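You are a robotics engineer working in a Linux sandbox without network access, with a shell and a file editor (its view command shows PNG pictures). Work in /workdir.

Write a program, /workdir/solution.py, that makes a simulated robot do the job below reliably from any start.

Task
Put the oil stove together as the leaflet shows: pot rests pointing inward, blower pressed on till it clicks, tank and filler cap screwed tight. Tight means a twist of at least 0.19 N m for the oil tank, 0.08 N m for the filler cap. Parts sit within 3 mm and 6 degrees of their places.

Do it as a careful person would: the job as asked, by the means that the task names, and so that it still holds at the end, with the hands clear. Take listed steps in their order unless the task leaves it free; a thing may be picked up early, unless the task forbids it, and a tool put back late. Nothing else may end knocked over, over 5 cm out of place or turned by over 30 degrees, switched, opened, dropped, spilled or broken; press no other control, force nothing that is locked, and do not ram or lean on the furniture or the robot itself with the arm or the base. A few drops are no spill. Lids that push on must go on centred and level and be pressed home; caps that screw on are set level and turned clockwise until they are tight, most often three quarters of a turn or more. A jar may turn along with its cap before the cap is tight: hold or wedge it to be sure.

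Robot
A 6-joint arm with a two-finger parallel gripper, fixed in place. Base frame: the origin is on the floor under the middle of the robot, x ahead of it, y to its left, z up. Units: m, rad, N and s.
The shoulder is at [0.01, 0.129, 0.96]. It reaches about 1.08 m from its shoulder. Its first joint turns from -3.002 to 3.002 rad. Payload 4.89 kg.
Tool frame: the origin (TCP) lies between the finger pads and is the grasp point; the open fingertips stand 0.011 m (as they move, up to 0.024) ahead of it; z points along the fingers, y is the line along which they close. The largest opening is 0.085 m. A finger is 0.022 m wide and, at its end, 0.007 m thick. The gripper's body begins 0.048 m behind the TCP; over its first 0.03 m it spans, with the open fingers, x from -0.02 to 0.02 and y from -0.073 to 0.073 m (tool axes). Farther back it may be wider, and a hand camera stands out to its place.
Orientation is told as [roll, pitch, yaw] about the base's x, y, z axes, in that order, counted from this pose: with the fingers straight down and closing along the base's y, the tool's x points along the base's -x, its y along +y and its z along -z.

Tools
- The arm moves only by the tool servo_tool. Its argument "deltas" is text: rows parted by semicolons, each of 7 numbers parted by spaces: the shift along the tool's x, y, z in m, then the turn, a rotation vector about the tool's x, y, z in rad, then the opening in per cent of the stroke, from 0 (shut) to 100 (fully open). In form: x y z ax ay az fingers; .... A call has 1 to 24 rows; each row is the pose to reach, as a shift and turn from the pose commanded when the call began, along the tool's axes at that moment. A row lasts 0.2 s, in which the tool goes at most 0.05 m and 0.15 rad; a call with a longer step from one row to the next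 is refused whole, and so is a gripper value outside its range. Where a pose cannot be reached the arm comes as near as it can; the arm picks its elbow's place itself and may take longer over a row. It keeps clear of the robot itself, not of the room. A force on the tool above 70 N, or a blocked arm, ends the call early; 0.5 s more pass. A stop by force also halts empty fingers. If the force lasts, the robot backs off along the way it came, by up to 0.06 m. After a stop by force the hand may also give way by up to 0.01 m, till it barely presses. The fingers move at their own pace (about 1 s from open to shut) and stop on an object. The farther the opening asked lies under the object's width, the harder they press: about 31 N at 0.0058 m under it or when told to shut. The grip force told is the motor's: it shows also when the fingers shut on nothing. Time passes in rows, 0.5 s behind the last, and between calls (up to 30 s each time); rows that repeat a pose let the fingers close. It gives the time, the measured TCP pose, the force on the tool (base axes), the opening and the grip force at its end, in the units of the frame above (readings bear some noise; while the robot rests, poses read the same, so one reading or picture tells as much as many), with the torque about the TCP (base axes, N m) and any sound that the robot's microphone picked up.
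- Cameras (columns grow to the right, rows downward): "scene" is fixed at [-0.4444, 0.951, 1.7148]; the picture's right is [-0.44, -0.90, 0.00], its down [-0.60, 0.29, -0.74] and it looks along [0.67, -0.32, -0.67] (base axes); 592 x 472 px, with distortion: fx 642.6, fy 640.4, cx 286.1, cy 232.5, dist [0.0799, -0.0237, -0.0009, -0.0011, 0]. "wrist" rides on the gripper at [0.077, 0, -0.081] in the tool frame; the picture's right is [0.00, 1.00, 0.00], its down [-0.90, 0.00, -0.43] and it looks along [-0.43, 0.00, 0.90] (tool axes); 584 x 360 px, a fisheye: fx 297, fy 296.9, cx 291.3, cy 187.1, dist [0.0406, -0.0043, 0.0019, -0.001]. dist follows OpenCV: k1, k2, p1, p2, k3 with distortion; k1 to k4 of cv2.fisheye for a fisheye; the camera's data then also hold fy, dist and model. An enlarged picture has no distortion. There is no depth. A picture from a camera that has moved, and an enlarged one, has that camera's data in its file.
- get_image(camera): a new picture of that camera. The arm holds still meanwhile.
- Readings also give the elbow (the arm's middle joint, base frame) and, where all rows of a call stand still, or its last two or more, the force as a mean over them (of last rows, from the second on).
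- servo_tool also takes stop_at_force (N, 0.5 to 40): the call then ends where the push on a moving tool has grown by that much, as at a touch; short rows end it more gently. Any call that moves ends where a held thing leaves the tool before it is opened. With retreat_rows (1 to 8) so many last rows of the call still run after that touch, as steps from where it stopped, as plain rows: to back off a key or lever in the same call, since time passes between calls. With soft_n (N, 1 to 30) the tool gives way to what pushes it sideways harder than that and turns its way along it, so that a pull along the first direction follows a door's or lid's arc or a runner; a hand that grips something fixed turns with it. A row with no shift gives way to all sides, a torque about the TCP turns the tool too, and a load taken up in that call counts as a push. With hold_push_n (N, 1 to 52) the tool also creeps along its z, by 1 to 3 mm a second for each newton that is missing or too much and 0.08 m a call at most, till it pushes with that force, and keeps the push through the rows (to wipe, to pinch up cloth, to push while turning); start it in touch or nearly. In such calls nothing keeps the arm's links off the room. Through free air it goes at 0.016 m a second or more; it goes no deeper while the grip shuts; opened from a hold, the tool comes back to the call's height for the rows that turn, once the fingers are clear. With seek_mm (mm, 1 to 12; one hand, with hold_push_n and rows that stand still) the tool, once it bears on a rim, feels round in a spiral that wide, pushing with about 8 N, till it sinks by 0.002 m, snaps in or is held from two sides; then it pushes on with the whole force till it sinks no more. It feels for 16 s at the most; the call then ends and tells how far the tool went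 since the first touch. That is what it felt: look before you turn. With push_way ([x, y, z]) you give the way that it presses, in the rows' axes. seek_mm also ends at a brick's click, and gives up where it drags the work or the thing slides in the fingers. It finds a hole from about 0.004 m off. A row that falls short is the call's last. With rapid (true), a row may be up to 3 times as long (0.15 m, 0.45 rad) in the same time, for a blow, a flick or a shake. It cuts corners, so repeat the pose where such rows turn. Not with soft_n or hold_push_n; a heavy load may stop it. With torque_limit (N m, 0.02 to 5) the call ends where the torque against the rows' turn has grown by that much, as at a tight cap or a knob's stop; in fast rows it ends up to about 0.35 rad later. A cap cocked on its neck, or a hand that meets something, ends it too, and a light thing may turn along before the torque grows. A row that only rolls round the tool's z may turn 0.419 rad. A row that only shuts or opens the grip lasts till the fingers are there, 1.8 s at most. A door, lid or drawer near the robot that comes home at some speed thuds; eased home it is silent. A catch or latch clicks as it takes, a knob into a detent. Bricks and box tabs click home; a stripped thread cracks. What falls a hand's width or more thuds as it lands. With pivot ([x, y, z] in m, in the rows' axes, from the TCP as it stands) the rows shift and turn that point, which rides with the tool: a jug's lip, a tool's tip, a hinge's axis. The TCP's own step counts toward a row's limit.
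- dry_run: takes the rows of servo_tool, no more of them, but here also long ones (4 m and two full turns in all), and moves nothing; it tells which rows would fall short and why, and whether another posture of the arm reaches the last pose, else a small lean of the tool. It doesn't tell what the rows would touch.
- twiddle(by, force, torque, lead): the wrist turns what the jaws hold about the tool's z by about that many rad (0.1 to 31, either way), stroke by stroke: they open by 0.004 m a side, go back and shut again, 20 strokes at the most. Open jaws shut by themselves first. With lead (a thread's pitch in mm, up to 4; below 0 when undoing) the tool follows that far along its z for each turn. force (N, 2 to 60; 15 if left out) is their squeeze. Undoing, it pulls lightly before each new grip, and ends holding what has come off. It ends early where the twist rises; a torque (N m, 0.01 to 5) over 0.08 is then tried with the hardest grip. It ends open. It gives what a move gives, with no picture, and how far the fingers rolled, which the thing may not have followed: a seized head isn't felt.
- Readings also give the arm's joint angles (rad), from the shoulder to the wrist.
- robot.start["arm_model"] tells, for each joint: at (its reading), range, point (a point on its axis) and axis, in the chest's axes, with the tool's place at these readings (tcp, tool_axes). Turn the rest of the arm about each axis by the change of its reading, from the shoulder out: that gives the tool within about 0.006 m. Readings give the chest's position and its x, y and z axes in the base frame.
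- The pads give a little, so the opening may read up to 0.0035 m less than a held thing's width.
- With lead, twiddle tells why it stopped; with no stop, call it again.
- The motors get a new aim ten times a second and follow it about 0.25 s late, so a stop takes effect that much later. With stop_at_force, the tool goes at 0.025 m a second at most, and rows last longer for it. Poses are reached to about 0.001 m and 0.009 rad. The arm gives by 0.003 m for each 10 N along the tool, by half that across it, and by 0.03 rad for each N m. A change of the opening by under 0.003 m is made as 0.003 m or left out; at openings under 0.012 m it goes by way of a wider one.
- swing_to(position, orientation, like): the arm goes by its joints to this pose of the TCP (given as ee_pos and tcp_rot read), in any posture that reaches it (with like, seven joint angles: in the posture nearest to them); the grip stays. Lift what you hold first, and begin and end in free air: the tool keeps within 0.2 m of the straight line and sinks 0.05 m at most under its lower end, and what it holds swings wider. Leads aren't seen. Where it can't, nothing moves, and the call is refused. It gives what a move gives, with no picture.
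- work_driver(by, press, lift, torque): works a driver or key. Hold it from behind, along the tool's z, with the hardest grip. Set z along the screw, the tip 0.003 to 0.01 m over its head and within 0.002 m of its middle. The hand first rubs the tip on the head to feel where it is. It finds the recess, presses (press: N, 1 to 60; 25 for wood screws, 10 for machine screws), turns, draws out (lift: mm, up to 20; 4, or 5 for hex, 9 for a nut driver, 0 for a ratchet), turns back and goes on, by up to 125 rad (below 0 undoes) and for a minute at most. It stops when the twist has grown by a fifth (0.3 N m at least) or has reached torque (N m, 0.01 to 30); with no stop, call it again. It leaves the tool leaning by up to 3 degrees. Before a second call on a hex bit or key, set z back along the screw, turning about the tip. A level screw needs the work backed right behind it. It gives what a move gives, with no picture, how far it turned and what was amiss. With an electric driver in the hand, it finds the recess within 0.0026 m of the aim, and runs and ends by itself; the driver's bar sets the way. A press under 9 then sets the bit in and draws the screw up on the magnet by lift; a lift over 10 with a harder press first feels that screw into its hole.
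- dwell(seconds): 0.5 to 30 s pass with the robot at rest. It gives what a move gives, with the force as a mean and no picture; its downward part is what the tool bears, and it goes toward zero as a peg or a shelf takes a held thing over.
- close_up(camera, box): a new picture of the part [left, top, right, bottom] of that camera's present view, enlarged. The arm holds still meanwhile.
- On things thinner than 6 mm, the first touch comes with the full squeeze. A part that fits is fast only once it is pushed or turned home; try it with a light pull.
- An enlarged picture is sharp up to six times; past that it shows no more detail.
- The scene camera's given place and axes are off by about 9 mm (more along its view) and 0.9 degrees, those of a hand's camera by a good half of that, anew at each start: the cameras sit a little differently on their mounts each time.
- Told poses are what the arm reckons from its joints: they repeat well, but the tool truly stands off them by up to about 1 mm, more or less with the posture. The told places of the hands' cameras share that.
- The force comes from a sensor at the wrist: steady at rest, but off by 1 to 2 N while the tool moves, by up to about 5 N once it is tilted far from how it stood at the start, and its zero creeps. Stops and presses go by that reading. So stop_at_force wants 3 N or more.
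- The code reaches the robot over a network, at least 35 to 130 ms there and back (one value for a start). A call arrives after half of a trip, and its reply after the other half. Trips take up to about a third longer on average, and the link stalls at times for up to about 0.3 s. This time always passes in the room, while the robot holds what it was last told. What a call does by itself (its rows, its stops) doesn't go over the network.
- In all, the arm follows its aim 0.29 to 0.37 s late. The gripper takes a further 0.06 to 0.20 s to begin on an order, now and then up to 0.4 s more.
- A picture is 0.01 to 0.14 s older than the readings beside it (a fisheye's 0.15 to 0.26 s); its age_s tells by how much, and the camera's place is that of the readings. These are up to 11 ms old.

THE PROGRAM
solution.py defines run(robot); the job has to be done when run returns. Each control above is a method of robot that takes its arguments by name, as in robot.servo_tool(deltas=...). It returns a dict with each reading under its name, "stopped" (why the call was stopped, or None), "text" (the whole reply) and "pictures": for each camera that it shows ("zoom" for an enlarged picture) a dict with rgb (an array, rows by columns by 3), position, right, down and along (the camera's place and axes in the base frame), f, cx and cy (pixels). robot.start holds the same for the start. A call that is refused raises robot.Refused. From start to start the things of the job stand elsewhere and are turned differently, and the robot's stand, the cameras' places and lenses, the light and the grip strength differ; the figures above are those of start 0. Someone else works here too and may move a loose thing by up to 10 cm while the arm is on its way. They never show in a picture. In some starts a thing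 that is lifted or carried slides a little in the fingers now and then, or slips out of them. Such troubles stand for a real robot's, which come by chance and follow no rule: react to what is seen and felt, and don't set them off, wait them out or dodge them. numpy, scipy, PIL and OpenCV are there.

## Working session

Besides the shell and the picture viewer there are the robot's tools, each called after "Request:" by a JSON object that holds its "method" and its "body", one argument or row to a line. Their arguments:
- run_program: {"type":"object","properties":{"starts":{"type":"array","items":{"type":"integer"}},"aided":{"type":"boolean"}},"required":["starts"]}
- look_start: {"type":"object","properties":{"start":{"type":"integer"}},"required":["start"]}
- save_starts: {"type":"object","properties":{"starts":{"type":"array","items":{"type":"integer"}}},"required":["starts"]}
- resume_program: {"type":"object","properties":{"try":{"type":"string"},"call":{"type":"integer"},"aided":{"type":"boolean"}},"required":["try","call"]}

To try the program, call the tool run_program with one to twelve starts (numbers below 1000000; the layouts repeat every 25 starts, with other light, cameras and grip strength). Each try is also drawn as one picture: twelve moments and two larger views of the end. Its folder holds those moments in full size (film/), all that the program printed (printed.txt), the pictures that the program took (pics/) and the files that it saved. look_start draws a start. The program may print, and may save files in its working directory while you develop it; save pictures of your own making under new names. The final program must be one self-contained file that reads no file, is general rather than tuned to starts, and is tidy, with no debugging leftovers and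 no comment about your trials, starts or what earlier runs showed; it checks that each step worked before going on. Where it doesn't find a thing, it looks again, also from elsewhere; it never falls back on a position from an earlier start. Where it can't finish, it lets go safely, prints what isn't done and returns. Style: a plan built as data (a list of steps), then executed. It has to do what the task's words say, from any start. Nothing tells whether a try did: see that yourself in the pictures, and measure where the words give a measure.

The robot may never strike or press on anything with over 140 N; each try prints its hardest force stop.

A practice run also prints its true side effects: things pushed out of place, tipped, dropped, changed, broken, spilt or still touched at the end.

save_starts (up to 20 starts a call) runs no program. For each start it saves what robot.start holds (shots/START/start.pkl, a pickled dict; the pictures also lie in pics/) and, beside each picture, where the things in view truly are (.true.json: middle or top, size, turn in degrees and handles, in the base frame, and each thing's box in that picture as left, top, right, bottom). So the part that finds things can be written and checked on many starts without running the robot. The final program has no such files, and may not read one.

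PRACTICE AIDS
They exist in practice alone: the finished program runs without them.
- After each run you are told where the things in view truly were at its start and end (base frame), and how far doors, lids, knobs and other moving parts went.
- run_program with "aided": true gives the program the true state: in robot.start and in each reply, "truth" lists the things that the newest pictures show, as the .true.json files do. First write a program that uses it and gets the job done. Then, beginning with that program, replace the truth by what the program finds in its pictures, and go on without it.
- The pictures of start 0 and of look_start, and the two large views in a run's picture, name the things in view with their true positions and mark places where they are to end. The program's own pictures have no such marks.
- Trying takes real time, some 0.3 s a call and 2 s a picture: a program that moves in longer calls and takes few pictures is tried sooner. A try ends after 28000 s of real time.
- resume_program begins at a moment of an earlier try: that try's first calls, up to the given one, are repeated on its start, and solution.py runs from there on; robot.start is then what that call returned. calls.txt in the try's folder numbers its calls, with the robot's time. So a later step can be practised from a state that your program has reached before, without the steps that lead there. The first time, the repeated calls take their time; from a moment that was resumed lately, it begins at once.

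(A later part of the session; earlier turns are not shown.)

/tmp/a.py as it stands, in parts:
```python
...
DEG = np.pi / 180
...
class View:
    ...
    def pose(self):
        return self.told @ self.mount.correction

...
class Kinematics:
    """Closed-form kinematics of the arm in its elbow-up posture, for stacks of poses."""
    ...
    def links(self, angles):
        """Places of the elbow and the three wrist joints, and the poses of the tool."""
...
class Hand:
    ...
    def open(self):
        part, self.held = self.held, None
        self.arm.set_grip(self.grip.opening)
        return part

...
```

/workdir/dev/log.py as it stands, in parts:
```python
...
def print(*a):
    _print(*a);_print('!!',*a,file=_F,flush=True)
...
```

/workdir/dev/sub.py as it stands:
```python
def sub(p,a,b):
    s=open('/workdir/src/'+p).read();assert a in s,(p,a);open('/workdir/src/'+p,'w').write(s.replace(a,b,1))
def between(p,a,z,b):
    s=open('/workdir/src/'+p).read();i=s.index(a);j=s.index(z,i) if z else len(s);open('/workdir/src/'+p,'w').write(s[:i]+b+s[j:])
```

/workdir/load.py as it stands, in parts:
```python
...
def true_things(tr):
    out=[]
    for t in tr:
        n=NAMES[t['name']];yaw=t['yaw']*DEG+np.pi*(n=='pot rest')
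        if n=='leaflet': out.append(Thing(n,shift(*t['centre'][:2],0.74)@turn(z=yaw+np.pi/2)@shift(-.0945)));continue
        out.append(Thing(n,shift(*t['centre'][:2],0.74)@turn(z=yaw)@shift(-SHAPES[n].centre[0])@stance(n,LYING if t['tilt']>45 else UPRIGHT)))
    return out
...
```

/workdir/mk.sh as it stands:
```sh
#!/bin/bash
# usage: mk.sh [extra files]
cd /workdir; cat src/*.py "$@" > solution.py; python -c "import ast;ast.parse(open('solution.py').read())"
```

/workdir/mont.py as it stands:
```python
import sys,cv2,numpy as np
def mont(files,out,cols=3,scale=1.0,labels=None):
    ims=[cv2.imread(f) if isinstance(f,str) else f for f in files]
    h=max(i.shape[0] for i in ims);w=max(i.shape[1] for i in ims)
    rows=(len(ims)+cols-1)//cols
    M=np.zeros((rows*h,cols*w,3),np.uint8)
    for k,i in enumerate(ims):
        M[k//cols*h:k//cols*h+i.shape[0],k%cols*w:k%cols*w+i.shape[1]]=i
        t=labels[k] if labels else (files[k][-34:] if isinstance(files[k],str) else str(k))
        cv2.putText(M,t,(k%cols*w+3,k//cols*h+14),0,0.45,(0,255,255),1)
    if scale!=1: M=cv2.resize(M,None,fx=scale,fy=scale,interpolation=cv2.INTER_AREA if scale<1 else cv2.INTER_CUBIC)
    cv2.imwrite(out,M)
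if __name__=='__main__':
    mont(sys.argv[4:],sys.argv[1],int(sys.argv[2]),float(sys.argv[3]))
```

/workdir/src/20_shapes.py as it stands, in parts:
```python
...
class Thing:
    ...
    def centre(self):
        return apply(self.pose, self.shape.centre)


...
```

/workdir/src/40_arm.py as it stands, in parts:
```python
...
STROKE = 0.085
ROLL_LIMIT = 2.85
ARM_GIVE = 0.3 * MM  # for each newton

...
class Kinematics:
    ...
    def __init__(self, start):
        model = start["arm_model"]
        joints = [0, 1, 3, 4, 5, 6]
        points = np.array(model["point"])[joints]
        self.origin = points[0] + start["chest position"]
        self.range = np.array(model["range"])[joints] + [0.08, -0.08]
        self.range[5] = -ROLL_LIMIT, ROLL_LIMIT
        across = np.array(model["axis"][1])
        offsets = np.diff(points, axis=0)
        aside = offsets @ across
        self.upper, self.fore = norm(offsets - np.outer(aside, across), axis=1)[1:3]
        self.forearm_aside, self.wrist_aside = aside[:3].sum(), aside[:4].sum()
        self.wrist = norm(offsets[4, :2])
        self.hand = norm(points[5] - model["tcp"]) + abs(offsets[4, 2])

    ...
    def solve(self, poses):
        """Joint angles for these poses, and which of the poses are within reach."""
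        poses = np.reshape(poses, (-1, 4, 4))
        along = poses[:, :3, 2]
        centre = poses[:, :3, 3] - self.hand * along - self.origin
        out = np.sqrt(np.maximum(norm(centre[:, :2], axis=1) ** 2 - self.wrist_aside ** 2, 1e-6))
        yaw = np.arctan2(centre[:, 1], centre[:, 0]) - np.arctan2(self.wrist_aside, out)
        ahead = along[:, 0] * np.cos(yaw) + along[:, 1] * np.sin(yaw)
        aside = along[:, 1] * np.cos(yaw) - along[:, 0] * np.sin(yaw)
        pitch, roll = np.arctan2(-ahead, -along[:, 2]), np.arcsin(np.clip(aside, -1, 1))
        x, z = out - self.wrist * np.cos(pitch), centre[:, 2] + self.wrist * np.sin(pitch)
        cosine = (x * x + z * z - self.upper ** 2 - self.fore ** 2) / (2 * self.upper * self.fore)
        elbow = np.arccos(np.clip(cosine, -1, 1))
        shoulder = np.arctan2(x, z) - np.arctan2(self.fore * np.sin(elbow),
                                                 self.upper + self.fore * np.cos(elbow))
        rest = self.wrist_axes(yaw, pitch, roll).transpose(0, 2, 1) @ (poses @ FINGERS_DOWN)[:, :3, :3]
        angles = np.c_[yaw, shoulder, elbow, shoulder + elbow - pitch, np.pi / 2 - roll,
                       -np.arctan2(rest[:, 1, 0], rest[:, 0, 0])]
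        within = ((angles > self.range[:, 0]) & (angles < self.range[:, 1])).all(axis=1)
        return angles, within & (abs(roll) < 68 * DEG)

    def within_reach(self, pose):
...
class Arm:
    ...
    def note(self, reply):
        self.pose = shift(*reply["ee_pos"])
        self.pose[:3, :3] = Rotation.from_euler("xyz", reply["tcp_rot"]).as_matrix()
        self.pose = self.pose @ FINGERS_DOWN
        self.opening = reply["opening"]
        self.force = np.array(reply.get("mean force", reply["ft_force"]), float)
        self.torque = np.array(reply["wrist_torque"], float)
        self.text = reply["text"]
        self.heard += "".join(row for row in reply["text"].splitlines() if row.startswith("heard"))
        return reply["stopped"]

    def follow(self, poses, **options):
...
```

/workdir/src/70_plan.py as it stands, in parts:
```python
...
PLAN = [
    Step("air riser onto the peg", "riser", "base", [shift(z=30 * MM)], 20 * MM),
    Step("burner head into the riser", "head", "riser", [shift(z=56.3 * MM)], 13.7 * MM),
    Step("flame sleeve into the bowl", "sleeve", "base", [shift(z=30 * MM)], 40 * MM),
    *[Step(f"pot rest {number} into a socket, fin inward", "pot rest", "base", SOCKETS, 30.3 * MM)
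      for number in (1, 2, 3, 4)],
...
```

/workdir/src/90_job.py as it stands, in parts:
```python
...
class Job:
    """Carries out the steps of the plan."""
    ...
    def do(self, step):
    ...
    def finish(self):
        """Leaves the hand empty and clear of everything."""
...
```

View /workdir/v/m.png

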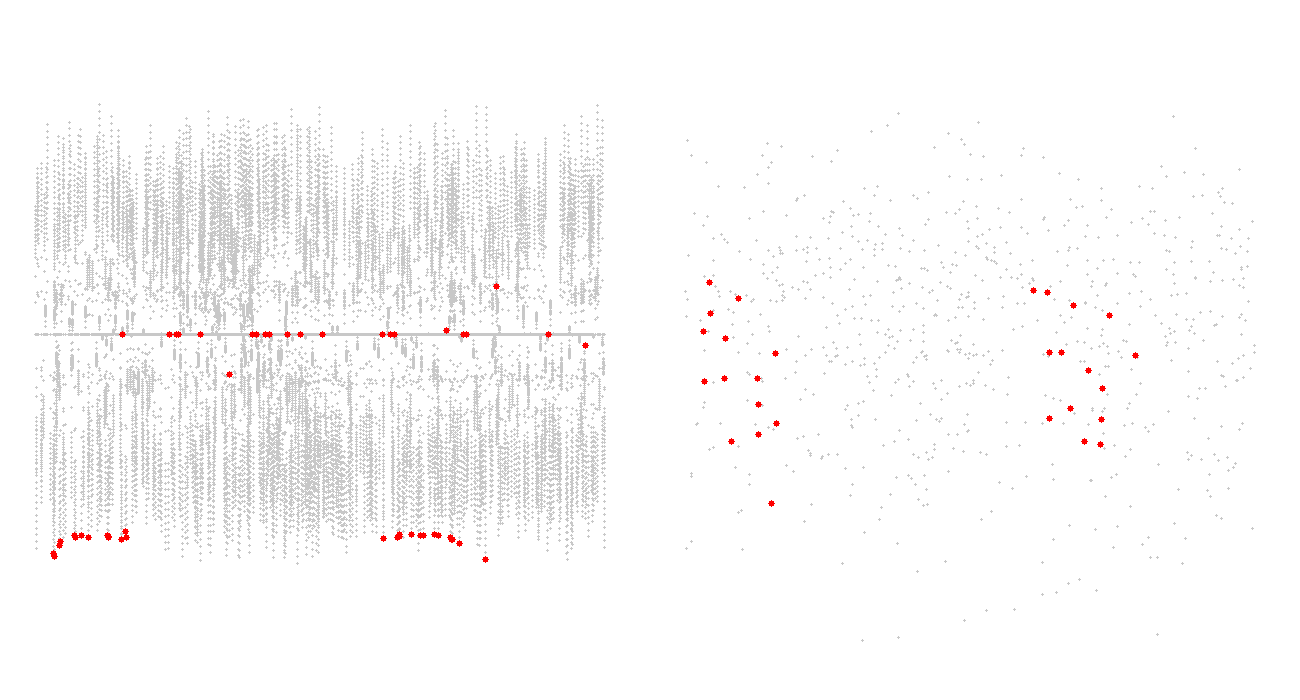

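```bash
cd /workdir && cat > t6.py <<'E'
exec(open('load.py').read())
bad,good,start=pickle.load(open('/tmp/bg.pkl','rb'));K=Kinematics(start)
b=bad[bad[:,4]<2.4];pl,P=K.links(b)
for a,p,q in zip(b,P,pl): print(a,'tcp r %.2f z %.2f'%(norm(p[:2,3]-K.origin[:2]),p[2,3]),'wrist r %.2f %.2f z %.2f'%(norm(q[1,:2]-K.origin[:2]),norm(q[3,:2]-K.origin[:2]),q[3,2]))
print(bad[bad[:,4]>2.4][:,4].min(), np.percentile(good[:,2],[50,90,95,99]))
E
python t6.py
```

```text
[-0.7291 -0.8722  2.3939  1.2441  1.5705 -0.6749] tcp r 0.16 z 0.99 wrist r 0.07 0.21 z 1.23
[-0.6771 -0.8159  2.2845  1.0272  1.5704  1.4327] tcp r 0.15 z 1.03 wrist r 0.08 0.22 z 1.25
[-0.7603 -1.0733  2.7075  1.7472  1.5708 -1.4118] tcp r 0.20 z 0.91 wrist r 0.02 0.18 z 1.15
[-0.9843  0.2361  2.7786  2.5507  1.3329  1.77  ] tcp r 0.23 z 0.73 wrist r 0.15 0.27 z 0.94
[-0.8299 -0.5671  2.6023  1.5863  1.5708 -0.5049] tcp r 0.17 z 0.88 wrist r 0.12 0.25 z 1.10
[-0.3251  0.9347  2.7009  4.4628  1.5708 -0.5455] tcp r 0.42 z 0.78 wrist r 0.16 0.26 z 0.94
[ 0.1115 -0.0013  2.7815  2.6745  1.6263  2.6533] tcp r 0.24 z 0.77 wrist r 0.14 0.27 z 1.01
[-0.5309 -0.7656  2.4131  1.3682  1.5705 -1.434 ] tcp r 0.18 z 0.98 wrist r 0.10 0.23 z 1.21
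[-0.4242 -0.2965  2.3431  1.1817  1.5708 -0.64  ] tcp r 0.17 z 0.95 wrist r 0.22 0.32 z 1.11
[ 0.7547  1.1832  2.5712  4.5845  1.5708 -1.191 ] tcp r 0.44 z 0.71 wrist r 0.17 0.27 z 0.87
[ 0.7925  1.0275  2.584   4.3214  1.5708 -0.1931] tcp r 0.44 z 0.71 wrist r 0.19 0.29 z 0.90
[-0.5654 -1.1217  2.5102  1.4466  1.5707  1.4687] tcp r 0.18 z 0.98 wrist r 0.01 0.17 z 1.22
[-0.8595 -1.0417  2.6214  1.4653  1.5708 -0.3266] tcp r 0.17 z 0.92 wrist r 0.03 0.18 z 1.16
[-0.4137 -0.3495  2.48    1.4509  1.5708 -1.9771] tcp r 0.17 z 0.90 wrist r 0.19 0.30 z 1.09
[-1.0707 -0.7704  2.4005  0.9612  1.5705  0.0284] tcp r 0.14 z 0.99 wrist r 0.10 0.22 z 1.18
[-0.8384 -0.3514  2.4092  1.2637  1.5708  0.7083] tcp r 0.17 z 0.93 wrist r 0.20 0.30 z 1.10
[-0.7651 -0.6009  2.6452  1.4732  1.5707  0.7417] tcp r 0.15 z 0.87 wrist r 0.11 0.23 z 1.08
[-0.7189 -0.9773  2.6121  1.5594  1.5708  2.2827] tcp r 0.18 z 0.92 wrist r 0.04 0.19 z 1.16
[-0.9589 -0.4172  2.4778  1.3141  1.5707 -1.5035] tcp r 0.16 z 0.92 wrist r 0.17 0.28 z 1.10
[-0.2617 -1.0541  2.6842  1.8505  1.5531  1.2655] tcp r 0.22 z 0.93 wrist r 0.02 0.18 z 1.17
[0.686  1.0076 2.5752 4.4233 1.5708 0.6234] tcp r 0.46 z 0.75 wrist r 0.19 0.29 z 0.91
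[ 0.5049  1.0113  2.5853  4.3961  1.7711 -0.902 ] tcp r 0.44 z 0.74 wrist r 0.19 0.29 z 0.90
2.5594736486780887 [1.9405 2.4787 2.608  2.7352]
```

```bash
cd /workdir && cat tp.py; ls shots | tr '\n' ' '
```

```text
from load import *
import json,sys
for s in map(int,sys.argv[1:]):
    S=pickle.load(open(f'shots/{s}/start.pkl','rb'));k=Kinematics(S);B=Bench(k);P=Planner(B)
    tr={}
    for f in glob.glob(f'shots/{s}/**/*.true.json',recursive=True):
        t=json.load(open(f));t=t if isinstance(t,list) else t['things']
        for x in t: tr[(x['name'],tuple(x['centre']))]=x
    B.things=true_things(tr.values());base=B.named('base')[0]
    xy=np.array([t.centre[:2] for t in B.things]);h=cv2.convexHull(xy.astype(np.float32))
    B.inner=np.array([p for p in itertools.product(np.arange(-1,1,.02),repeat=2) if cv2.pointPolygonTest(h,p,False)>0])
    out=[];t0=time.time();free=list(SOCKETS);tool=shift(*S['ee_pos'])@FINGERS_DOWN
    for st in PLAN:
        c=[t for t in B.named(st.part) if t.seat is None]
        if not c: out.append('none');continue
        part=min(c,key=lambda t:norm(t.centre[:2]));car=B.named(st.onto)[0];txt=''
        for i in range(4):
            seats=[car.pose@x for x in (free if st.part=='pot rest' else st.seats)]
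            m=P.next_move(part,seats,st)
            if not m: txt+='FAIL';break
            tl=lambda p:int(round(np.arccos(np.clip(-(p@m.grip.tool)[2,2],-1,1))/DEG))
            txt+='%d>%d%s'%(tl(m.source),tl(m.goal),'' if m.final else ',')
            if m.final and st.twist: txt+='(%d)'%(P.stroke(part,m.grip,seats[0],.014)[1]/DEG)
            try:
                a=m.source@m.grip.tool;b=m.goal@m.grip.tool
                B.route(tool,a@shift(z=-m.grip.back),m.grip.opening)
                part.pose=shift(z=LIFT)@m.source
                w=B.route(shift(z=LIFT)@a,shift(z=st.entry+HOVER if m.final else LIFT)@b,m.grip.width,part);tool=b@shift(z=-m.grip.back)
            except Setback as e: txt+='NOWAY'
            part.pose=m.goal
            if m.final:
                part.seat=1
                if st.part=='pot rest': free=[x for x in free if norm((car.pose@x-m.goal)[:3,3])>.01]
                break
        out.append(txt)
    print(s,' | '.join(out),'%.0fs'%(time.time()-t0),flush=True)
0 1 10 11 12 13 14 15 16 17 18 19 2 20 21 22 23 24 3 4 5 6 7 8 9 
```

```bash
cd /workdir && PYTHONPATH=dev python - <<'E'
from sub import *
sub('40_arm.py','''ROLL_LIMIT = 2.85
''','')
sub('40_arm.py','''        self.range[5] = -ROLL_LIMIT, ROLL_LIMIT
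''','''        self.range[4:] = (0.4, 2.48), (-2.85, 2.85)  # bent farther, the open fingers would meet the wrist
''')
sub('40_arm.py','''        return angles, within & (abs(roll) < 68 * DEG)
''','''        off_body = (x > 0.22) & (norm(poses[:, :2, 3] - self.origin[:2], axis=1) > 0.28)
        return angles, within & off_body
''')
sub('40_arm.py','''        return reply["stopped"]
''','''        return reply["stopped"] or ("out of reach" if "out of reach" in reply["text"] else None)
''')
E
cat > tp.py <<'E'
exec(open('/workdir/load.py').read())
import json,sys
def log(*a,**k): pass
def save(*a): pass
def clock(j): return ''
def tail(j): return ''
class R:
    Refused=KeyError
class FE:
    def __getattr__(s,n): return lambda *a,**k: True
def make(s):
    S=pickle.load(open(f'shots/{s}/start.pkl','rb'));r=R();r.start=S;j=Job(r);B=j.bench;j.eyes=FE();j.txt=[];j.rows=0
    tr={}
    for f in glob.glob(f'shots/{s}/**/*.true.json',recursive=True):
        t=json.load(open(f));t=t if isinstance(t,list) else t['things']
        for x in t: tr[(x['name'],tuple(x['centre']))]=x
    B.things=true_things(tr.values())
    xy=np.array([t.centre[:2] for t in B.things]);h=cv2.convexHull(xy.astype(np.float32))
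    B.inner=np.array([p for p in itertools.product(np.arange(-1,1,.02),repeat=2) if cv2.pointPolygonTest(h,p,False)>0])
    def follow(poses,**o):
        a,w=B.kinematics.solve(np.array(poses))
        if not w.all() and ((a[:,4]>2.54).any() or (a[:,2]<.05).any() or (abs(a[:,5])>2.95).any()): j.txt.append('OUT:'+sys._getframe(2).f_code.co_name+sys._getframe(3).f_code.co_name)
        j.arm.pose=poses[-1];j.arm.opening=j.hand.grip.width if j.hand.held else j.arm.grip;j.arm.heard='snap';j.rows+=len(poses)
    j.arm.follow=follow;j.hand.pull_holds=lambda h:True;j.hand.twist_on=lambda p:0
    w=j.hand.wring;j.hand.wring=lambda *a:w(*a) or True
    j.hand.tighten=lambda *a:j.hand.open() and 1
    g=j.grasp
    def grasp(part,m):
        tl=lambda p:int(round(np.arccos(np.clip(-(p@m.grip.tool)[2,2],-1,1))/DEG))
        j.txt.append('%s%d>%d%s%s'%(part.name[:2],tl(m.source),tl(m.goal),'(%d)'%(m.stroke/DEG) if m.stroke else '','|' if m.final else ','));g(part,m);j.goal=m.goal
    j.grasp=grasp
    def seated(part,carrier,seat,views): part.pose=carrier.pose@seat;return True
    j.eyes.see_seated=seated
    return j
if __name__=='__main__':
  TRIES=2
  for s in map(int,sys.argv[1:]):
    j=make(s);t0=time.time();ok=[j.do(st) for st in PLAN];j.finish()
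    print(s,all(ok),' '.join(j.txt),j.rows,'%.0fs'%(time.time()-t0),flush=True)
E
export OMP_NUM_THREADS=1 OPENBLAS_NUM_THREADS=1; (python tp.py $(seq 0 12) > o1.txt 2>&1 &  python tp.py $(seq 13 24) > o2.txt 2>&1; wait); cat o1.txt o2.txt | cut -c1-200
```

```text
0 True ri0>0| he0>0| sl30>30| po0>0| po0>0| po0>0| po0>0| bl40>50, bl0>0| ta33>60, ta0>0(315)| ca0>0(315)| 1406 37s
1 True po40>40, ri0>0| he0>0| sl30>30| po0>0| po0>0| po0>0| po10>10| bl0>0, bl52>40| ta50>40, ta0>0(315)| ca0>0(315)| 1524 41s
2 True ri0>0| he0>0| sl0>0| po0>0| po0>0| po0>0| po30>30| bl60>30| ta10>18, ta52>40, ta0>0(315)| ca10>10(165)| 1348 31s
3 True ri0>0| he0>0| sl0>0| po0>0| po0>0| po0>0| po10>10| bl50>40| ta60>30(270)| ca0>0(315)| 1222 23s
4 True ri10>10| he0>0| sl0>0| po0>0| po0>0| po0>0| po10>10| bl42>50| ta60>30(285)| ca0>0(315)| 1255 19s
5 True ri0>0| he0>0| sl0>0| po0>0| po0>0| po0>0| po20>20| bl33>60| ta61>30(285)| ca0>0(315)| 1215 19s
6 True ri0>0| he10>10| sl0>0| po0>0| po0>0| po0>0| po10>10| bl33>60| ta61>30(119)| ca0>0(315)| 1224 31s
7 True ri10>10| he0>0| sl10>10| po0>0| po0>0| po0>0| po0>0| bl33>60| ta41>60, ta0>0(315)| ca0>0(315)| 1400 26s
8 True ri0>0| he0>0| sl0>0| po0>0| po0>0| po0>0| po0>0| bl30>60, bl10>10| ta61>30(285)| ca10>10(315)| 1295 19s
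9 True ri0>0| he0>0| sl0>0| po0>0| po0>0| po0>0| po0>0| bl60>30| ta60>30(300)| ca10>10(315)| 1281 22s
10 True ri0>0| he0>0| sl0>0| po0>0| po0>0| po0>0| po0>0| bl33>60| ta60>30(300)| ca0>0(315)| 1265 23s
11 True ri0>0| he0>0| sl0>0| po0>0| po0>0| po0>0| po50>50, po10>10| bl50>40| ta50>40, ta0>0(315)| ca0>0(315)| 1472 24s
12 True ta41>33, ri0>0| he0>0| sl0>0| po0>0| po0>0| po0>0| po0>0| bl41>60| ta60>30(285)| ca0>0(315)| 1338 42s
13 True ri0>0| he0>0| sl30>30| po0>0| po0>0| po0>0| po0>0| bl15>0, bl52>40| ta40>50, ta0>0(315)| ca0>0(315)| 1397 42s
14 True ri10>10| he0>0| sl0>0| po0>0| po0>0| po0>0| po10>10| bl60>30| ta50>40, ta0>0(315)| ca0>0(315)| 1343 25s
15 True ri20>20| he0>0| sl10>10| po0>0| po0>0| po0>0| po40>40, po0>0| bl50>40| ta30>60, ta0>0(315)| ca0>0(315)| 1490 20s
16 True ri0>0| he0>0| sl0>0| po0>0| po0>0| po0>0| po40>40, po0>0| bl60>30| ta61>30(119)| ca0>0(315)| 1272 24s
17 True ri10>10| he0>0| sl0>0| po60>30| po0>0| po0>0| po0>0| bl50>40| ta60>30(300)| ca0>0(300)| 1278 17s
18 True ri0>0| he0>0| sl0>0| po0>0| po0>0| po0>0| po0>0| bl33>60| ta61>30(135)| ca20>20(105)| 1110 25s
19 True ri0>0| he0>0| sl0>0| po0>0| po0>0| po0>0| po30>30| bl60>30| ta33>60, ta10>10(165)| ca10>10(150)| 1170 27s
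20 True ri0>0| he0>0| sl0>0| po0>0| po0>0| po0>0| po0>0| bl40>50| ta60>30(239)| ca0>0(315)| 1289 17s
21 True ri0>0| he20>20| sl0>0| po0>0| po0>0| po0>0| po10>10| bl33>60| ta40>50, ta0>0(315)| ca0>0(315)| 1338 26s
22 True ri10>10| he0>0| sl30>30| po0>0| po0>0| po10>10| po0>0| bl52>40| ta40>50, ta0>0(315)| ca0>0(315)| 1339 21s
23 True ri0>0| he0>0| sl0>0| po0>0| po0>0| po0>0| po30>30| bl40>50| ta61>30(270)| ca0>0(315)| 1306 16s
24 True ri0>0| he0>0| sl0>0| po0>0| po0>0| po0>0| po0>0| bl61>30| ta60>30(195)| ca0>0(315)| 1162 20s
```

```bash
cd /workdir && ./mk.sh dev/log.py
```

```text
(no output)
```

Request:
{"method": "run_program", "body": {
  "starts": [50,53,54,56,58,61,63,65]
}}

```text
start 50: the program ran to its end; ended at 807 s after 398 calls; force stops 0; side effects: none; picture: runs/030_start50/film.png
truly, at the start (base frame, m): stove base middle [0.526, 0.53, 0.791], turned -45.0 degrees; air riser middle [0.301, 0.508, 0.775], turned -93.0 degrees; brass burner head middle [0.297, 0.662, 0.753], turned -58.0 degrees; flame sleeve middle [0.474, 0.929, 0.794], turned -157.0 degrees; pot rest middle [0.781, 0.203, 0.795], turned -69.0 degrees; pot rest middle [0.65, 0.653, 0.795], turned -173.0 degrees; pot rest middle [0.585, 0.249, 0.795], turned -86.0 degrees; pot rest middle [0.742, 0.415, 0.795], turned -113.0 degrees; battery blower middle [0.397, 0.806, 0.767], turned -130.0 degrees; oil tank middle [0.253, 0.882, 0.768], turned 147.0 degrees; filler cap middle [0.503, 0.331, 0.747], turned 176.0 degrees
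truly, at the end (base frame, m): stove base middle [0.526, 0.53, 0.791], turned -45.0 degrees; air riser middle [0.526, 0.53, 0.807], turned -100.0 degrees; brass burner head middle [0.526, 0.53, 0.842], turned -71.0 degrees; flame sleeve middle [0.526, 0.53, 0.826], turned -164.0 degrees; pot rest middle [0.569, 0.574, 0.852], turned 46.0 degrees; pot rest middle [0.571, 0.486, 0.852], turned -45.0 degrees; pot rest middle [0.482, 0.486, 0.852], turned -135.0 degrees; pot rest middle [0.481, 0.574, 0.852], turned 135.0 degrees; battery blower middle [0.409, 0.646, 0.813], turned 46.0 degrees; oil tank middle [0.643, 0.414, 0.882], turned 18.0 degrees; filler cap middle [0.643, 0.414, 0.926], turned 151.0 degrees
The stove is put together.

start 53: the program ran to its end; ended at 937 s after 514 calls; force stops 0; side effects: none; picture: runs/030_start53/film.png
truly, at the start (base frame, m): stove base middle [0.599, 0.469, 0.791], turned -44.0 degrees; air riser middle [0.398, 0.591, 0.775], turned 0.0 degrees; brass burner head middle [0.324, 0.717, 0.753], turned 23.0 degrees; flame sleeve middle [0.42, 0.855, 0.794], turned 147.0 degrees; pot rest middle [0.738, 0.256, 0.795], turned 133.0 degrees; pot rest middle [0.852, 0.134, 0.795], turned 158.0 degrees; pot rest middle [0.637, 0.206, 0.795], turned -52.0 degrees; pot rest middle [0.956, 0.276, 0.795], turned -138.0 degrees; battery blower middle [0.332, 0.499, 0.767], turned 124.0 degrees; oil tank middle [0.225, 0.677, 0.768], turned -141.0 degrees; filler cap middle [0.864, 0.4, 0.747], turned -146.0 degrees
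truly, at the end (base frame, m): stove base middle [0.599, 0.469, 0.791], turned -44.0 degrees; air riser middle [0.599, 0.469, 0.807], turned -23.0 degrees; brass burner head middle [0.599, 0.469, 0.842], turned -7.0 degrees; flame sleeve middle [0.598, 0.47, 0.826], turned 67.0 degrees; pot rest middle [0.555, 0.425, 0.852], turned -135.0 degrees; pot rest middle [0.554, 0.513, 0.852], turned 136.0 degrees; pot rest middle [0.642, 0.514, 0.852], turned 46.0 degrees; pot rest middle [0.643, 0.426, 0.852], turned -44.0 degrees; battery blower middle [0.481, 0.585, 0.813], turned -150.0 degrees; oil tank middle [0.717, 0.354, 0.882], turned -13.0 degrees; filler cap middle [0.717, 0.354, 0.926], turned -163.0 degrees
oil tank screwed onto the valve: the tank does not get tight
The stove is put together.

start 54: the program ran to its end; ended at 309 s after 164 calls; force stops 0; side effects: none; picture: runs/030_start54/film.png
truly, at the start (base frame, m): stove base middle [0.581, 0.467, 0.791], turned -44.0 degrees; air riser middle [0.378, 0.891, 0.775], turned -38.0 degrees; brass burner head middle [0.34, 0.652, 0.753], turned -131.0 degrees; flame sleeve middle [0.169, 0.707, 0.794], turned 67.0 degrees; pot rest middle [0.771, 0.339, 0.795], turned 53.0 degrees; pot rest middle [0.712, 0.61, 0.795], turned -53.0 degrees; pot rest middle [0.935, 0.39, 0.795], turned -112.0 degrees; pot rest middle [0.555, 0.248, 0.795], turned 56.0 degrees; battery blower middle [0.408, 0.758, 0.767], turned 128.0 degrees; oil tank middle [0.297, 0.508, 0.768], turned -58.0 degrees; filler cap middle [0.854, 0.191, 0.747], turned 35.0 degrees
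truly, at the end (base frame, m): stove base middle [0.581, 0.467, 0.791], turned -44.0 degrees; air riser middle [0.581, 0.468, 0.807], turned -77.0 degrees; brass burner head middle [0.582, 0.468, 0.842], turned -149.0 degrees; flame sleeve middle [0.127, 0.752, 0.785], turned 126.0 degrees; pot rest middle [0.771, 0.339, 0.795], turned 53.0 degrees; pot rest middle [0.712, 0.61, 0.795], turned -53.0 degrees; pot rest middle [0.935, 0.39, 0.795], turned -112.0 degrees; battery blower middle [0.408, 0.758, 0.767], turned 128.0 degrees; oil tank middle [0.297, 0.508, 0.768], turned -58.0 degrees
air riser onto the peg: the riser is not in the fingers as it should be
flame sleeve into the bowl: the sleeve slipped out of the fingers
flame sleeve into the bowl: the sleeve is not in the fingers as it should be
flame sleeve into the bowl: a pose is out of reach
flame sleeve into the bowl: a pose is out of reach
flame sleeve into the bowl: a pose is out of reach
flame sleeve into the bowl: a pose is out of reach
flame sleeve into the bowl: a pose is out of reach
flame sleeve into the bowl: a pose is out of reach
letting go: a pose is out of reach
Not done: flame sleeve into the bowl; pot rest 1 into a socket, fin inward; pot rest 2 into a socket, fin inward; pot rest 3 into a socket, fin inward; pot rest 4 into a socket, fin inward; blower pressed onto the spigot; oil tank screwed onto the valve; filler cap screwed onto the tank

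start 56: the program ran to its end; ended at 877 s after 416 calls; force stops 0; side effects: none; picture: runs/030_start56/film.png
truly, at the start (base frame, m): stove base middle [0.557, 0.491, 0.791], turned -47.0 degrees; air riser middle [0.507, 0.3, 0.775], turned 130.0 degrees; brass burner head middle [0.337, 0.898, 0.753], turned -123.0 degrees; flame sleeve middle [0.424, 0.8, 0.794], turned 3.0 degrees; pot rest middle [0.67, 0.143, 0.795], turned 16.0 degrees; pot rest middle [0.797, 0.367, 0.795], turned 103.0 degrees; pot rest middle [0.664, 0.628, 0.795], turned -49.0 degrees; pot rest middle [0.924, 0.217, 0.795], turned 7.0 degrees; battery blower middle [0.559, 0.746, 0.767], turned -72.0 degrees; oil tank middle [0.246, 0.671, 0.768], turned 121.0 degrees; filler cap middle [0.333, 0.484, 0.747], turned -152.0 degrees
truly, at the end (base frame, m): stove base middle [0.557, 0.491, 0.791], turned -47.0 degrees; air riser middle [0.557, 0.491, 0.807], turned 137.0 degrees; brass burner head middle [0.557, 0.49, 0.842], turned -156.0 degrees; flame sleeve middle [0.557, 0.492, 0.826], turned -11.0 degrees; pot rest middle [0.602, 0.533, 0.852], turned 43.0 degrees; pot rest middle [0.511, 0.449, 0.852], turned -137.0 degrees; pot rest middle [0.599, 0.446, 0.852], turned -47.0 degrees; pot rest middle [0.514, 0.536, 0.852], turned 133.0 degrees; battery blower middle [0.444, 0.612, 0.813], turned -34.0 degrees; oil tank middle [0.669, 0.37, 0.882], turned -3.0 degrees; filler cap middle [0.669, 0.37, 0.926], turned 167.0 degrees
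blower pressed onto the spigot: the blower is not as it was
The stove is put together.

start 58: the program ran to its end; ended at 365 s after 211 calls; force stops 0; side effects: none; picture: runs/030_start58/film.png
truly, at the start (base frame, m): stove base middle [0.542, 0.604, 0.791], turned -122.0 degrees; air riser middle [0.17, 0.876, 0.775], turned -62.0 degrees; brass burner head middle [0.238, 0.657, 0.753], turned 123.0 degrees; flame sleeve middle [0.435, 0.818, 0.794], turned -57.0 degrees; pot rest middle [0.655, 0.251, 0.795], turned 14.0 degrees; pot rest middle [0.739, 0.46, 0.795], turned -138.0 degrees; pot rest middle [0.618, 0.374, 0.795], turned -53.0 degrees; pot rest middle [0.866, 0.231, 0.795], turned 11.0 degrees; battery blower middle [0.284, 0.75, 0.767], turned -20.0 degrees; oil tank middle [0.358, 0.958, 0.768], turned -167.0 degrees; filler cap middle [0.853, 0.504, 0.747], turned 61.0 degrees
truly, at the end (base frame, m): stove base middle [0.542, 0.604, 0.791], turned -122.0 degrees; air riser middle [0.17, 0.876, 0.775], turned -62.0 degrees; brass burner head middle [0.238, 0.657, 0.753], turned 123.0 degrees; flame sleeve middle [0.435, 0.818, 0.794], turned -57.0 degrees; pot rest middle [0.655, 0.251, 0.795], turned 14.0 degrees; pot rest middle [0.739, 0.46, 0.795], turned -138.0 degrees; pot rest middle [0.618, 0.374, 0.795], turned -53.0 degrees; pot rest middle [0.866, 0.231, 0.795], turned 11.0 degrees; battery blower middle [0.284, 0.75, 0.767], turned -20.0 degrees; oil tank middle [0.358, 0.958, 0.768], turned -167.0 degrees; filler cap middle [0.853, 0.504, 0.747], turned 61.0 degrees
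air riser onto the peg: the arm cannot get at the riser
air riser onto the peg: the arm was held up on its way (out of reach)
air riser onto the peg: the arm was held up on its way (out of reach)
air riser onto the peg: the arm was held up on its way (out of reach)
air riser onto the peg: the arm was held up on its way (out of reach)
air riser onto the peg: the arm was held up on its way (out of reach)
air riser onto the peg: the arm was held up on its way (out of reach)
air riser onto the peg: the arm was held up on its way (out of reach)
Not done: air riser onto the peg; burner head into the riser; flame sleeve into the bowl; pot rest 1 into a socket, fin inward; pot rest 2 into a socket, fin inward; pot rest 3 into a socket, fin inward; pot rest 4 into a socket, fin inward; blower pressed onto the spigot; oil tank screwed onto the valve; filler cap screwed onto the tank

start 61: the program ran to its end; ended at 878 s after 439 calls; force stops 0; side effects: none; picture: runs/030_start61/film.png
truly, at the start (base frame, m): stove base middle [0.681, 0.567, 0.791], turned -44.0 degrees; air riser middle [0.437, 0.742, 0.775], turned -95.0 degrees; brass burner head middle [0.353, 0.744, 0.753], turned -122.0 degrees; flame sleeve middle [0.499, 0.81, 0.794], turned 123.0 degrees; pot rest middle [0.849, 0.17, 0.795], turned 97.0 degrees; pot rest middle [0.663, 0.331, 0.795], turned 6.0 degrees; pot rest middle [0.705, 0.273, 0.795], turned 56.0 degrees; pot rest middle [0.959, 0.562, 0.795], turned 65.0 degrees; battery blower middle [0.503, 0.501, 0.767], turned 142.0 degrees; oil tank middle [0.343, 0.628, 0.768], turned -144.0 degrees; filler cap middle [0.908, 0.259, 0.747], turned -95.0 degrees
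truly, at the end (base frame, m): stove base middle [0.681, 0.567, 0.791], turned -44.0 degrees; air riser middle [0.682, 0.567, 0.807], turned -114.0 degrees; brass burner head middle [0.681, 0.566, 0.842], turned -152.0 degrees; flame sleeve middle [0.682, 0.567, 0.826], turned 68.0 degrees; pot rest middle [0.636, 0.61, 0.852], turned 136.0 degrees; pot rest middle [0.726, 0.524, 0.852], turned -43.0 degrees; pot rest middle [0.638, 0.522, 0.852], turned -134.0 degrees; pot rest middle [0.724, 0.612, 0.852], turned 47.0 degrees; battery blower middle [0.562, 0.681, 0.813], turned -153.0 degrees; oil tank middle [0.801, 0.453, 0.882], turned -76.0 degrees; filler cap middle [0.801, 0.453, 0.926], turned -98.0 degrees
oil tank screwed onto the valve: the tank slipped out of the fingers
The stove is put together.

start 63: the program ran to its end; ended at 829 s after 414 calls; force stops 0; side effects: none; picture: runs/030_start63/film.png
truly, at the start (base frame, m): stove base middle [0.56, 0.574, 0.791], turned -45.0 degrees; air riser middle [0.295, 0.863, 0.775], turned 139.0 degrees; brass burner head middle [0.288, 0.643, 0.753], turned 100.0 degrees; flame sleeve middle [0.482, 0.927, 0.794], turned -25.0 degrees; pot rest middle [0.814, 0.5, 0.795], turned -152.0 degrees; pot rest middle [0.519, 0.379, 0.795], turned 177.0 degrees; pot rest middle [0.888, 0.3, 0.795], turned 44.0 degrees; pot rest middle [0.701, 0.382, 0.795], turned 18.0 degrees; battery blower middle [0.638, 0.754, 0.767], turned 167.0 degrees; oil tank middle [0.363, 0.745, 0.768], turned -122.0 degrees; filler cap middle [0.432, 0.451, 0.747], turned -44.0 degrees; pot rest block middle [0.763, 0.277, 0.758], turned 28.0 degrees
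truly, at the end (base frame, m): stove base middle [0.56, 0.574, 0.791], turned -45.0 degrees; brass burner head middle [0.561, 0.574, 0.842], turned 81.0 degrees; flame sleeve middle [0.56, 0.574, 0.826], turned -38.0 degrees; pot rest middle [0.516, 0.618, 0.852], turned 135.0 degrees; pot rest middle [0.516, 0.53, 0.852], turned -135.0 degrees; pot rest middle [0.604, 0.531, 0.852], turned -45.0 degrees; pot rest middle [0.604, 0.619, 0.852], turned 45.0 degrees; battery blower middle [0.443, 0.691, 0.813], turned -177.0 degrees; oil tank middle [0.666, 0.968, 0.768], turned -75.0 degrees; filler cap middle [0.432, 0.451, 0.747], turned -44.0 degrees
oil tank screwed onto the valve: the tank slipped out of the fingers
oil tank screwed onto the valve: the tank slipped out of the fingers
oil tank screwed onto the valve: the base is not where it was
oil tank screwed onto the valve: the base is not where it was
oil tank screwed onto the valve: the tank slipped out of the fingers
oil tank screwed onto the valve: the arm cannot get at the tank
oil tank screwed onto the valve: the arm cannot get at the tank
oil tank screwed onto the valve: the arm cannot get at the tank
Not done: oil tank screwed onto the valve; filler cap screwed onto the tank

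start 65: the program ran to its end; ended at 1174 s after 660 calls; force stops 0; side effects: none; picture: runs/030_start65/film.png
truly, at the start (base frame, m): stove base middle [0.626, 0.55, 0.791], turned -40.0 degrees; air riser middle [0.552, 0.862, 0.775], turned 55.0 degrees; brass burner head middle [0.241, 0.774, 0.753], turned 14.0 degrees; flame sleeve middle [0.416, 0.891, 0.794], turned -56.0 degrees; pot rest middle [0.726, 0.282, 0.795], turned 76.0 degrees; pot rest middle [0.987, 0.252, 0.795], turned 98.0 degrees; pot rest middle [0.579, 0.321, 0.795], turned 12.0 degrees; pot rest middle [0.847, 0.396, 0.795], turned 157.0 degrees; battery blower middle [0.474, 0.44, 0.767], turned 145.0 degrees; oil tank middle [0.434, 0.742, 0.768], turned -132.0 degrees; filler cap middle [0.781, 0.102, 0.747], turned 115.0 degrees; pot rest block middle [0.853, 0.274, 0.758], turned 45.0 degrees
truly, at the end (base frame, m): stove base middle [0.626, 0.55, 0.791], turned -40.0 degrees; air riser middle [0.627, 0.551, 0.807], turned 33.0 degrees; brass burner head middle [0.627, 0.55, 0.842], turned -23.0 degrees; flame sleeve middle [0.626, 0.55, 0.826], turned -109.0 degrees; pot rest middle [0.586, 0.503, 0.852], turned -130.0 degrees; pot rest middle [0.706, 0.262, 0.752], turned 123.0 degrees; pot rest middle [0.667, 0.598, 0.852], turned 50.0 degrees; pot rest middle [0.579, 0.591, 0.852], turned 140.0 degrees; battery blower middle [0.474, 0.44, 0.767], turned 145.0 degrees; oil tank middle [0.434, 0.742, 0.768], turned -132.0 degrees
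pot rest 4 into a socket, fin inward: the pot rest is not as it was
pot rest 4 into a socket, fin inward: the pot rest is not to be seen
pot rest 4 into a socket, fin inward: the pot rest is not to be seen
pot rest 4 into a socket, fin inward: the pot rest is not to be seen
pot rest 4 into a socket, fin inward: the pot rest is not to be seen
pot rest 4 into a socket, fin inward: the pot rest is not to be seen
pot rest 4 into a socket, fin inward: the pot rest is not to be seen
pot rest 4 into a socket, fin inward: the pot rest is not to be seen
Not done: pot rest 4 into a socket, fin inward; blower pressed onto the spigot; oil tank screwed onto the valve; filler cap screwed onto the tank
```

```bash
cd /workdir; head -60 runs/030_start54/log.txt | grep -v -e ^gripped -e ^confirm -e ^found | cut -c1-190
```

```text
calibrated [0.716 0.78 0.808 0.72 0.767 0.72] <579.8 467.1 741.0 mm -0.1 0.1 -44.1 deg> <-2.7 0.7 12.8 mm -0.1 0.2 0.1 deg>
missing [] #1
== air riser onto the peg : 81.4
move True <376.7 889.7 739.9 mm -0.0 0.1 65.1 deg> <-1.4 0.0 63.1 mm 0.0 170.0 0.0 deg> <579.9 467.1 771.0 mm -0.0 0.2 30.9 deg>
loose 0.8335 <0.4 -0.5 -0.7 mm 0.0 0.0 -3.9 deg> #2
held [0.278 0.297 0.299 0.331] <-0.5 0.2 -0.0 mm -0.0 -0.1 0.0 deg> #3
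!! air riser onto the peg: the riser is not in the fingers as it should be
put down 0.02489 [0.7 -0.2 0.4]
missing [] #4
move True <376.7 889.7 739.9 mm -0.0 0.1 65.1 deg> <-1.4 0.0 63.1 mm 0.0 170.0 0.0 deg> <579.9 467.1 771.0 mm -0.0 0.2 30.9 deg>
loose 0.8384 <0.2 0.7 -0.9 mm 0.0 0.0 0.5 deg> #5
held [0.957 0.957 0.958 0.958] <-0.7 -0.2 -0.0 mm -0.3 -0.1 0.1 deg> #6
held [0.437 0.878 0.879 0.876] <0.5 -0.2 2.4 mm 0.2 0.2 -0.0 deg> #7
carrier 0.7567 320 <0.2 0.1 0.1 mm 0.0 0.0 0.1 deg> #8
held [0.873 0.874 0.874 0.874] <-0.1 0.5 0.4 mm 0.0 0.0 -0.0 deg> #9
carrier 0.8087 334 <-0.1 0.1 0.0 mm 0.0 0.0 -0.1 deg> #10
inserted <0.8 0.2 0.1 mm -0.1 -0.3 0.5 deg> [0.3 -0.2 0.9]
carrier 0.8464 510 <-0.0 -0.3 -0.1 mm 0.0 -0.0 0.1 deg> #11
seated riser [0.777 0.777] <0.4 -0.1 0.0 mm -0.0 0.0 -0.0 deg> #12
== burner head into the riser : 197.6
move True <339.3 651.4 739.7 mm 0.0 0.0 48.8 deg> <0.0 0.0 28.5 mm 0.0 180.0 0.0 deg> <580.4 467.3 827.3 mm -0.0 0.1 31.0 deg>
loose 0.9729 <0.5 -0.5 -0.8 mm 0.0 0.0 -0.2 deg> #13
held [0.968 0.961 0.96 0.964] <0.1 -0.3 0.8 mm -0.0 0.3 -0.0 deg> #14
held [0.95 0.942 0.943 0.942] <-0.3 0.3 -0.1 mm 0.0 0.1 -0.0 deg> #15
carrier 0.6342 327 <0.3 -0.1 -0.0 mm -0.0 -0.0 -0.1 deg> #16
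held [0.928 0.928 0.926 0.925] <0.2 -0.4 -0.3 mm 0.1 0.0 0.0 deg> #17
carrier 0.7665 363 <-0.1 -0.2 0.1 mm -0.0 -0.0 -0.0 deg> #18
inserted <0.5 -0.3 0.0 mm -0.1 0.5 -0.0 deg> [-0.2 -0.6 0.7]
carrier 0.652 182 <0.1 -0.0 0.2 mm 0.0 -0.0 -0.4 deg> #19
seated head [0.966 0.96] <0.3 -0.1 -0.6 mm -0.2 0.7 -0.0 deg> #20
== flame sleeve into the bowl : 233.8
move True <169.0 706.3 740.0 mm -0.1 0.0 75.7 deg> <0.0 43.5 112.8 mm 0.0 180.0 0.0 deg> <579.9 467.0 771.0 mm 0.0 0.1 31.0 deg>
loose 0.6828 <0.1 0.3 -1.1 mm 0.1 -0.0 -0.1 deg> #21
held [0.924 0.923 0.922 0.922] <0.3 0.4 0.4 mm -0.9 -0.3 0.2 deg> #22
lost <196.8 700.9 877.3 mm 0.8 0.3 72.7 deg> stopped in row 9: the held thing left the tool; the commanded pose is now the measured one 0 heard: thud
!! flame sleeve into the bowl: the sleeve slipped out of the fingers
missing [] #23
move False <91.3 764.4 783.4 mm -32.2 -85.8 -32.2 deg> <7.9 43.5 0.3 mm 0.0 -30.0 0.0 deg> <178.0 732.3 783.9 mm -11.8 -89.4 -11.8 deg>
loose 0.7558 <0.3 -0.4 0.6 mm -0.2 -0.1 -0.0 deg> #24
```

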